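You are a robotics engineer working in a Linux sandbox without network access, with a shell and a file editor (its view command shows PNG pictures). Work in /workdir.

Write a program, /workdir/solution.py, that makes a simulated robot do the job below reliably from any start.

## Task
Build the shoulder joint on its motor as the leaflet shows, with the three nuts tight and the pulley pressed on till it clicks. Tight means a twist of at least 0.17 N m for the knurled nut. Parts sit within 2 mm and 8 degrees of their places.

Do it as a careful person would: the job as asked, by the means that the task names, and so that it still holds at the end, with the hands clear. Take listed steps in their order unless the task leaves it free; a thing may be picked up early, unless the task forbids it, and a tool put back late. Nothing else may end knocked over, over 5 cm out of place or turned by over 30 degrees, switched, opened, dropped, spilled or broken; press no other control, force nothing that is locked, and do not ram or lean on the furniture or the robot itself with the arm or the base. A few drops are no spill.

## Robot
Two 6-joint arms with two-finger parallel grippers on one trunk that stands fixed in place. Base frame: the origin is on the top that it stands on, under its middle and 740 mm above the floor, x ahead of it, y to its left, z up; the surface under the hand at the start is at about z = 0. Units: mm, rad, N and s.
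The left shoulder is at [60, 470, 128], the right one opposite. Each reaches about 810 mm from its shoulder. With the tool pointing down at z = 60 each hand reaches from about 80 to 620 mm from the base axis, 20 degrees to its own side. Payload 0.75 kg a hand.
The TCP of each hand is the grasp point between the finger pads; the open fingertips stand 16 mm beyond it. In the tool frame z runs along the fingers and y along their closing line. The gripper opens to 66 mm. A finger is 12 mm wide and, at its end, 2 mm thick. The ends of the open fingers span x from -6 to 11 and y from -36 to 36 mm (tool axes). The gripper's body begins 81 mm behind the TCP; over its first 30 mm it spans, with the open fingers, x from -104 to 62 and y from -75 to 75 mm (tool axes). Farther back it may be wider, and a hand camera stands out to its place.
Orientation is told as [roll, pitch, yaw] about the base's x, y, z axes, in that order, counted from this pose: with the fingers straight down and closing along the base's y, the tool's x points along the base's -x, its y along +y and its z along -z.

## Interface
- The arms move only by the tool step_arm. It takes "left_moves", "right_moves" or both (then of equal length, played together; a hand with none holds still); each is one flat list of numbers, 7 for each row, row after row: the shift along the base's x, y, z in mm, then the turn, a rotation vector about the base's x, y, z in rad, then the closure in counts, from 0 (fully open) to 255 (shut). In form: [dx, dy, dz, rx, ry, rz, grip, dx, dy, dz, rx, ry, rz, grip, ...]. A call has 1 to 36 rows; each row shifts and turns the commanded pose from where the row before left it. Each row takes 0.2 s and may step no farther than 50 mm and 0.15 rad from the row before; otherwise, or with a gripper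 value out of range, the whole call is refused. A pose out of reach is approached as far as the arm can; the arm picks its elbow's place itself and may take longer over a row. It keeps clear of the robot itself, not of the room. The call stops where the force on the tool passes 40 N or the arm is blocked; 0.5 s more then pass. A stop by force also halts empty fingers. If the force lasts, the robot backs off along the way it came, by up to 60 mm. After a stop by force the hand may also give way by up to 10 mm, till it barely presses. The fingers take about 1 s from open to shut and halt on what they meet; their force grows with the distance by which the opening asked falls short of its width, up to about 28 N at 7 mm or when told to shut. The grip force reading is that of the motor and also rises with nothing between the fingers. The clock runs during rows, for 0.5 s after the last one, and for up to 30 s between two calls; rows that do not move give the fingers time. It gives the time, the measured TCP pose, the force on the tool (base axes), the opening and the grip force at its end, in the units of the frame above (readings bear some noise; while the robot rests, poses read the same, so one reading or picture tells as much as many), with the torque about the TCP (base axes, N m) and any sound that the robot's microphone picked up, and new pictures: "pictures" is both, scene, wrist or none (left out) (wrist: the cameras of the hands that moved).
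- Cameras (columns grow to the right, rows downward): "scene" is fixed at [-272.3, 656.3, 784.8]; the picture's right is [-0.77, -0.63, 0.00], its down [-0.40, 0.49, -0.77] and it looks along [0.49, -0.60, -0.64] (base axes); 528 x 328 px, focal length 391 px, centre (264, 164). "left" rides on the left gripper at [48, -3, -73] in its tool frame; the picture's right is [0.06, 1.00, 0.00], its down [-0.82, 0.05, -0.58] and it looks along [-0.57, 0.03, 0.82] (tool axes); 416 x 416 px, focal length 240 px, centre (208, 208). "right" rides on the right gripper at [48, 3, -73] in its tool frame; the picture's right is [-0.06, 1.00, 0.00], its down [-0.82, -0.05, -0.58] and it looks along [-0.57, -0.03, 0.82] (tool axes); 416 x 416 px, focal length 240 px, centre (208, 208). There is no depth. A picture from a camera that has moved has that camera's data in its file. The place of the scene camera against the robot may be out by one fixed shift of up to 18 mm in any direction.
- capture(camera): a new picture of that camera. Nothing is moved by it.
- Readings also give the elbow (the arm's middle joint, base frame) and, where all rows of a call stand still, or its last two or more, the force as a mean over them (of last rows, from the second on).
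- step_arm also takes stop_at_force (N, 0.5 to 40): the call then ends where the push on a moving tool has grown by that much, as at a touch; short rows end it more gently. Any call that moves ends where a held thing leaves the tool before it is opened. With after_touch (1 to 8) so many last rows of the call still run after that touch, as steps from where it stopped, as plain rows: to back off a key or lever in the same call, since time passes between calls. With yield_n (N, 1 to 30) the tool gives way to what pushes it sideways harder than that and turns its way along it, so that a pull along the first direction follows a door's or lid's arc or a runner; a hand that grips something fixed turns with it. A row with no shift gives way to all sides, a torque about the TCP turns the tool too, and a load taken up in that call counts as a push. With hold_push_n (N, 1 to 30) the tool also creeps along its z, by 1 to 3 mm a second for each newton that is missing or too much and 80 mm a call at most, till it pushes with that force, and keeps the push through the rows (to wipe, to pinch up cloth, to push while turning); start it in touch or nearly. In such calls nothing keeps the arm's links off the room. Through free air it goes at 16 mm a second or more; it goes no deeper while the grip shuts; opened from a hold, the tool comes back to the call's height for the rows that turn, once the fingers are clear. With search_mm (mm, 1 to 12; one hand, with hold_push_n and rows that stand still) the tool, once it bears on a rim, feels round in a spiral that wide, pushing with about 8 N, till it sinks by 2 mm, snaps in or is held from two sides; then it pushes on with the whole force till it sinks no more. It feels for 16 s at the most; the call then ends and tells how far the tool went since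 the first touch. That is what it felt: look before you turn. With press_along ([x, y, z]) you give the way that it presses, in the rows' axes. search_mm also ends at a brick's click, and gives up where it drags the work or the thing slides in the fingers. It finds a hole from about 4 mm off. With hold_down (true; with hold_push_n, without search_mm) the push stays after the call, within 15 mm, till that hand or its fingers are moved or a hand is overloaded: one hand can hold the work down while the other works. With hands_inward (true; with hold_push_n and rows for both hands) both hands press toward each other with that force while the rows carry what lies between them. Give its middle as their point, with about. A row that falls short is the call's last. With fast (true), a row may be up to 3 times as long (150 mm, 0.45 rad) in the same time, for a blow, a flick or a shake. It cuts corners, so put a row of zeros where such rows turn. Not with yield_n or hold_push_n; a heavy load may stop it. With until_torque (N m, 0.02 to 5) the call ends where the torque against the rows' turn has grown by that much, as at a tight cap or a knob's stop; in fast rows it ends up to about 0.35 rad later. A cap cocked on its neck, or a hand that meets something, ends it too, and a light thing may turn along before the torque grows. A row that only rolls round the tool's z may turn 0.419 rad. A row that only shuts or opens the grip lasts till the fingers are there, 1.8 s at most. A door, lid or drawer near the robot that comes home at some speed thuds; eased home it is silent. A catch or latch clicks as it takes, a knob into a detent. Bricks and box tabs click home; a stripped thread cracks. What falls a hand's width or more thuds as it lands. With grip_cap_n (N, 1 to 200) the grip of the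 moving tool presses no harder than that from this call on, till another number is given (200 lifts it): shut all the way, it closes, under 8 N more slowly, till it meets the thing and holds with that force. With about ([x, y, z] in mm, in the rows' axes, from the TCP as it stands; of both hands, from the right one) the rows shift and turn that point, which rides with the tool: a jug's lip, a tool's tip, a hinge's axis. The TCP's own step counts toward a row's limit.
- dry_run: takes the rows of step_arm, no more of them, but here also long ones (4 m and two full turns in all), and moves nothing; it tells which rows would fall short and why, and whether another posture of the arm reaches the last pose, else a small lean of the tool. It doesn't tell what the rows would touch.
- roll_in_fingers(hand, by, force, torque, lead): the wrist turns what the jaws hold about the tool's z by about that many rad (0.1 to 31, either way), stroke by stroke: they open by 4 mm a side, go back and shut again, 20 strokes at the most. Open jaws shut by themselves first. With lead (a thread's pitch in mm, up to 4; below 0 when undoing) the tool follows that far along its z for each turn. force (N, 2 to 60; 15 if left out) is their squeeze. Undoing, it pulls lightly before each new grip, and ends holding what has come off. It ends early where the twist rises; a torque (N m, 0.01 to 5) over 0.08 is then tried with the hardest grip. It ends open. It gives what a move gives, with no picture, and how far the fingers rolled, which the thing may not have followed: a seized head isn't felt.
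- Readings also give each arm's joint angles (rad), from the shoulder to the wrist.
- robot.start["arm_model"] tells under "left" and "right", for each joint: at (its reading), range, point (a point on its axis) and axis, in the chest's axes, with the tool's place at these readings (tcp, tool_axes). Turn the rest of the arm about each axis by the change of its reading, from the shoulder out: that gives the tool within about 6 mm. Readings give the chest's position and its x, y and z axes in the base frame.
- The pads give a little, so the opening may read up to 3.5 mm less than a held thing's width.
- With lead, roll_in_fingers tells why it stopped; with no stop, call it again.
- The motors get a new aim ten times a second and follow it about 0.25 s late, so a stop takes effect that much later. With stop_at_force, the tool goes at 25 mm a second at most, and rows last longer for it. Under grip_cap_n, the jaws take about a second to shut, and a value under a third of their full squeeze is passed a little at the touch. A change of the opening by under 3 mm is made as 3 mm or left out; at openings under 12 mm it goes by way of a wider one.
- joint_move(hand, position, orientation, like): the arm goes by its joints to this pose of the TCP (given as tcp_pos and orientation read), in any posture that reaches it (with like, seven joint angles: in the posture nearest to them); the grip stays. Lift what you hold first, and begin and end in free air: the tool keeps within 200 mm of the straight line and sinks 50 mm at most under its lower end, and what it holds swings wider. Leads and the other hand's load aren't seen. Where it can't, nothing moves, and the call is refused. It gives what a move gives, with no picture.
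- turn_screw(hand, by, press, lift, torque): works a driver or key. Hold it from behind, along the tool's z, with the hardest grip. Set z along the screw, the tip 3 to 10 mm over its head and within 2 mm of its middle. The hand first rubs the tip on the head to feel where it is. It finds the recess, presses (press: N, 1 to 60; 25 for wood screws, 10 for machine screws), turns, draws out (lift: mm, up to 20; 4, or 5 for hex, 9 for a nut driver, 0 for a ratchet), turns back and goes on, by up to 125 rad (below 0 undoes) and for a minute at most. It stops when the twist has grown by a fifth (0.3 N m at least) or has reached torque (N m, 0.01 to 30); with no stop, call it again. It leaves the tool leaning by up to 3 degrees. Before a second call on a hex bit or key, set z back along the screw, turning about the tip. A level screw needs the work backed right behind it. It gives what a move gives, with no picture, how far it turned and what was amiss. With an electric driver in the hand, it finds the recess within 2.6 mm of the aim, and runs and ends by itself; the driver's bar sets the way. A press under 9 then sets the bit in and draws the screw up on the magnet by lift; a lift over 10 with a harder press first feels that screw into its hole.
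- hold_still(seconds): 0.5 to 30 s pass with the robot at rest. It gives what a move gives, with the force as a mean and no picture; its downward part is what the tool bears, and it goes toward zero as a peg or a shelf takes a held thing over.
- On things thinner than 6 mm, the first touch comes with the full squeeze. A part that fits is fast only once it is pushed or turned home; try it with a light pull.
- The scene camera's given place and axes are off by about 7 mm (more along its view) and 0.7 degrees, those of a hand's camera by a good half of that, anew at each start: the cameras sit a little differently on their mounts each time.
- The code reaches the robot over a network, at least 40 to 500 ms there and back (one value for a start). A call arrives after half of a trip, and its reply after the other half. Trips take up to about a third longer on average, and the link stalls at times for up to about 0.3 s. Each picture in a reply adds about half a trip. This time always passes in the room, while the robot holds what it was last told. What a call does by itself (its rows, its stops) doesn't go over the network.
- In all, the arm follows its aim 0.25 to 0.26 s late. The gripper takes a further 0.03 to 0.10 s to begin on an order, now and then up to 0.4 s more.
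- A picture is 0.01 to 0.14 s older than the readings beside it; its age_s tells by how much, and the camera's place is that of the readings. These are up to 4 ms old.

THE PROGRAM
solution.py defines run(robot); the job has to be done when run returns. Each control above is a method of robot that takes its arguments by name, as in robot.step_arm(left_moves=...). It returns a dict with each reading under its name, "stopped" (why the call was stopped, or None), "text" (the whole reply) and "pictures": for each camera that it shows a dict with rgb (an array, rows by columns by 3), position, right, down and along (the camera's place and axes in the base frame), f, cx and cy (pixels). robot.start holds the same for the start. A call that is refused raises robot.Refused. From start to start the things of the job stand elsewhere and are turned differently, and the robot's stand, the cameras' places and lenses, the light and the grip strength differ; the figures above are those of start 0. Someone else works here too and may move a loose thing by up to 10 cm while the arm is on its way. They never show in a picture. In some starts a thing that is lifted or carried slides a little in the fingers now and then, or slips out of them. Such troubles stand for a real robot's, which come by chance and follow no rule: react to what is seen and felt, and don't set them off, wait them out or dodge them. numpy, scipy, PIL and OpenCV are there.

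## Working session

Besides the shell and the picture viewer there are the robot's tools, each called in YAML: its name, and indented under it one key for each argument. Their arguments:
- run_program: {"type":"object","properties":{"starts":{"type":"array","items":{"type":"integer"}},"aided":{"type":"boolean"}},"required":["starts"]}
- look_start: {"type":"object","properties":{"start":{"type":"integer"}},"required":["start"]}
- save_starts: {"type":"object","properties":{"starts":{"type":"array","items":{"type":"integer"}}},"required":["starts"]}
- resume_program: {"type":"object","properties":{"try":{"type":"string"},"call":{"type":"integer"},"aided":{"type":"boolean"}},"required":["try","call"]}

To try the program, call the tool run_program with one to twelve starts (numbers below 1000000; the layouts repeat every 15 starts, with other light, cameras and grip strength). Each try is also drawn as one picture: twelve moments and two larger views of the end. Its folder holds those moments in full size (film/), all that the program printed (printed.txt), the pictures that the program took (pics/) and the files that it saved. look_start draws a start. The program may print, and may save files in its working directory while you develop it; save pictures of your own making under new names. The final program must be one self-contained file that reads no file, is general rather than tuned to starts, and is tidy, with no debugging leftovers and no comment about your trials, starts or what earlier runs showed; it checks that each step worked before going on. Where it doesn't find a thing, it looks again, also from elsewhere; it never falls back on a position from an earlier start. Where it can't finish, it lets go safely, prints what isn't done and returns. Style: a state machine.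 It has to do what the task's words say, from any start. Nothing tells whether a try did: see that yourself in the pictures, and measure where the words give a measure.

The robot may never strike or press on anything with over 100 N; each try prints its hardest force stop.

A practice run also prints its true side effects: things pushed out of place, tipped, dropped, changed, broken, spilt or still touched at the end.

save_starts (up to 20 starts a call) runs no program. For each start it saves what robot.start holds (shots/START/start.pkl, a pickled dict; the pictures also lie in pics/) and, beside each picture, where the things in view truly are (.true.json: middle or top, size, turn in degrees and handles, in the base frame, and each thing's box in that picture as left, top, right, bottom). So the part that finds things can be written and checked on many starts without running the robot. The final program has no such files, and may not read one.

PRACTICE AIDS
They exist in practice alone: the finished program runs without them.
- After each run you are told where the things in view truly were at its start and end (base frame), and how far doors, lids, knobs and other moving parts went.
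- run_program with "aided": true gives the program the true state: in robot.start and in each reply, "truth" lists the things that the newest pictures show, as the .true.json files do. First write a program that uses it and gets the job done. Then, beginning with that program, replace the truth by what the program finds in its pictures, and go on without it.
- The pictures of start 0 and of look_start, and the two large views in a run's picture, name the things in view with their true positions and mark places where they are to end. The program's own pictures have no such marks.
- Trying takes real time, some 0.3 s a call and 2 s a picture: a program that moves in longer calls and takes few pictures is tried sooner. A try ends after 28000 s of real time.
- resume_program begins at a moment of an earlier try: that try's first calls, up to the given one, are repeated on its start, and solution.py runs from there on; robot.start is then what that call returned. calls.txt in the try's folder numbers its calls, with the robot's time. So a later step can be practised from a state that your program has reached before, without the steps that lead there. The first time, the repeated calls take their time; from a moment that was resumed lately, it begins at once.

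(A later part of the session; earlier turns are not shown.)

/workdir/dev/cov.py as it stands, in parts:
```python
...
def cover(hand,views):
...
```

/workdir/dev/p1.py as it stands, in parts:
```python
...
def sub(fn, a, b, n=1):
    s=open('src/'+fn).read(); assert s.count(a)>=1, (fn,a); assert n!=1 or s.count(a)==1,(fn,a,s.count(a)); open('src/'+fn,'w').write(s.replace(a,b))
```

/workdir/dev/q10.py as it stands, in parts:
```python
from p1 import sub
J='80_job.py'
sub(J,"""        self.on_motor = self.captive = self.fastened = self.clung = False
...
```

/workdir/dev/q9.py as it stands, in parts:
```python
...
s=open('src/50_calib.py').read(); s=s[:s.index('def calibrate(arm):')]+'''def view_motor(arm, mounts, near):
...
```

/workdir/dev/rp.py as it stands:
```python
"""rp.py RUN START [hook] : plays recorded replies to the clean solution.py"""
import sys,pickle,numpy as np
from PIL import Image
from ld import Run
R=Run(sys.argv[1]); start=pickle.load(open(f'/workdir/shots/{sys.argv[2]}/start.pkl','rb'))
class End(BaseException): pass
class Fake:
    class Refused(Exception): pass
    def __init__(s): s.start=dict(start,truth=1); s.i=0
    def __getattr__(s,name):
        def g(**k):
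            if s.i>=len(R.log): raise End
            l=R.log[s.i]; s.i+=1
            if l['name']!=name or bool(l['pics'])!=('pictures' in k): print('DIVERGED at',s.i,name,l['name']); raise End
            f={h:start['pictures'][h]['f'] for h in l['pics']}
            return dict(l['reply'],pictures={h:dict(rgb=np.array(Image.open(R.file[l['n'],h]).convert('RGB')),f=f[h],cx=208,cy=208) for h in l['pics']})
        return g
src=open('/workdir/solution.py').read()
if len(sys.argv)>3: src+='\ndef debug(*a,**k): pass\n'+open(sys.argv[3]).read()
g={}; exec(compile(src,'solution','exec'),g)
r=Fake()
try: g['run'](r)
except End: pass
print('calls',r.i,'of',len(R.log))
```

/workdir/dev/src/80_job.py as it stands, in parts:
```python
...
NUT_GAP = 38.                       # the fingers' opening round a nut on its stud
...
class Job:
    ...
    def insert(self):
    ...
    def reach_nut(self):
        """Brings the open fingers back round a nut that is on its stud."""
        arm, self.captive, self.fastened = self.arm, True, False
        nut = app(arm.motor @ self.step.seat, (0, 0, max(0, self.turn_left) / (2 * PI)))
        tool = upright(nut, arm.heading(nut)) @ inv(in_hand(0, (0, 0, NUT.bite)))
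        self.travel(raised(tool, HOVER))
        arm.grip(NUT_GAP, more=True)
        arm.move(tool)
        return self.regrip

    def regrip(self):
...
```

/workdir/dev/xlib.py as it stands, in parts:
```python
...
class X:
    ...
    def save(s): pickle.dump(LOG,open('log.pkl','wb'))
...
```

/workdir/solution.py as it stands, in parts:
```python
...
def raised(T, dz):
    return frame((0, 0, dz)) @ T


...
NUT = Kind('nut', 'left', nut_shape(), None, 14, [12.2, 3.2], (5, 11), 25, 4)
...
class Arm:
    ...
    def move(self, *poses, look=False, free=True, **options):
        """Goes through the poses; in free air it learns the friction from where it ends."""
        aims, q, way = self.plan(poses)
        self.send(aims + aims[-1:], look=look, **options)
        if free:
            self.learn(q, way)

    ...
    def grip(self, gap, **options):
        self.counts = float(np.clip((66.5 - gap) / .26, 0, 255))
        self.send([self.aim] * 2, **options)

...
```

```bash
cd /workdir/dev; python3 - <<'EOF'
from p1 import sub
sub('80_job.py','"""Brings the open fingers back round a nut that is on its stud."""','"""Brings the open fingers back over a nut that is on its stud, high enough to turn clear of the cover."""')
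sub('80_job.py',"""        arm.grip(NUT_GAP, more=True)
        arm.move(tool)
        return self.regrip
""","""        arm.grip(NUT_GAP, more=True)
        arm.move(raised(tool, NUT.height))
        return self.regrip
""")
EOF
./clean.sh; diff solution_035.py ../solution.py; python3 -c "
import sys; sys.path.insert(0,'/workdir'); import solution as s; print(s.NUT.height)"; timeout 150 python3 rp.py 031_start40 40 x9.py 2>&1 | tail -3; grep -n "debug\|truth\|open(\|pickle\|start [0-9]" ../solution.py
python3 - <<'EOF'
from PIL import Image
S=Image.new('RGB',(1920,1200))
for k,n in enumerate((65,66,67,68,69,70,72,64,73)):
    S.paste(Image.open(f'/workdir/runs/036_start{n}/film.png').crop((0,600,640,1000)),(640*(k%3),400*(k//3)))
S.save('/tmp/e.png')
EOF
rm -rf ../__pycache__
```

```text
UNDEFINED top k
UNDEFINED top side
UNDEFINED top pin
UNDEFINED top stud
unused globals ['run']
uncalled run
attrs never read set()
lines 1793 longest 130
1631c1631
<         """Brings the open fingers back round a nut that is on its stud."""
---
>         """Brings the open fingers back over a nut that is on its stud, high enough to turn clear of the cover."""
1637c1637
<         arm.move(tool)
---
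>         arm.move(raised(tool, NUT.height))
14
  488 s  the nut is in place
The joint is built.
calls 185 of 185
```

View /tmp/e.png

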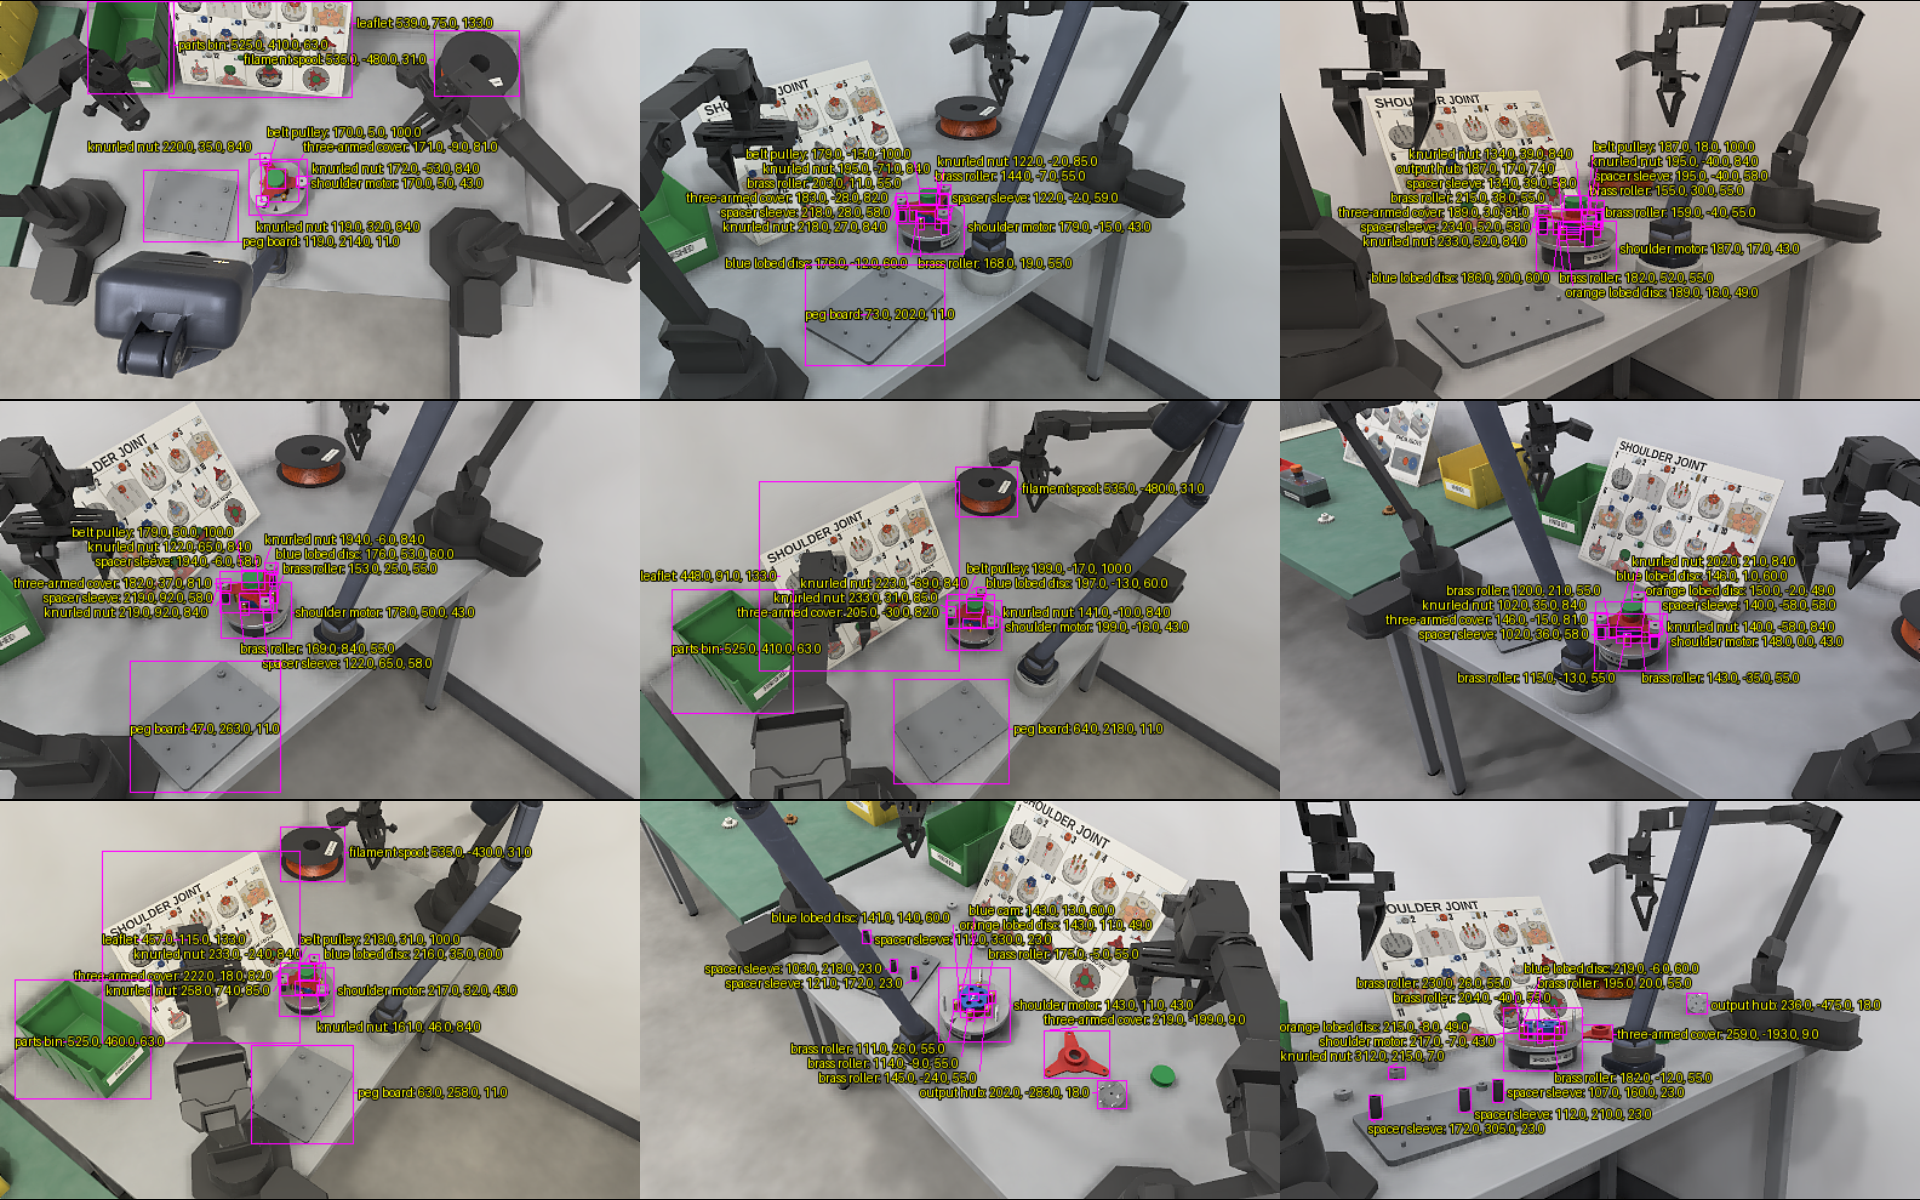

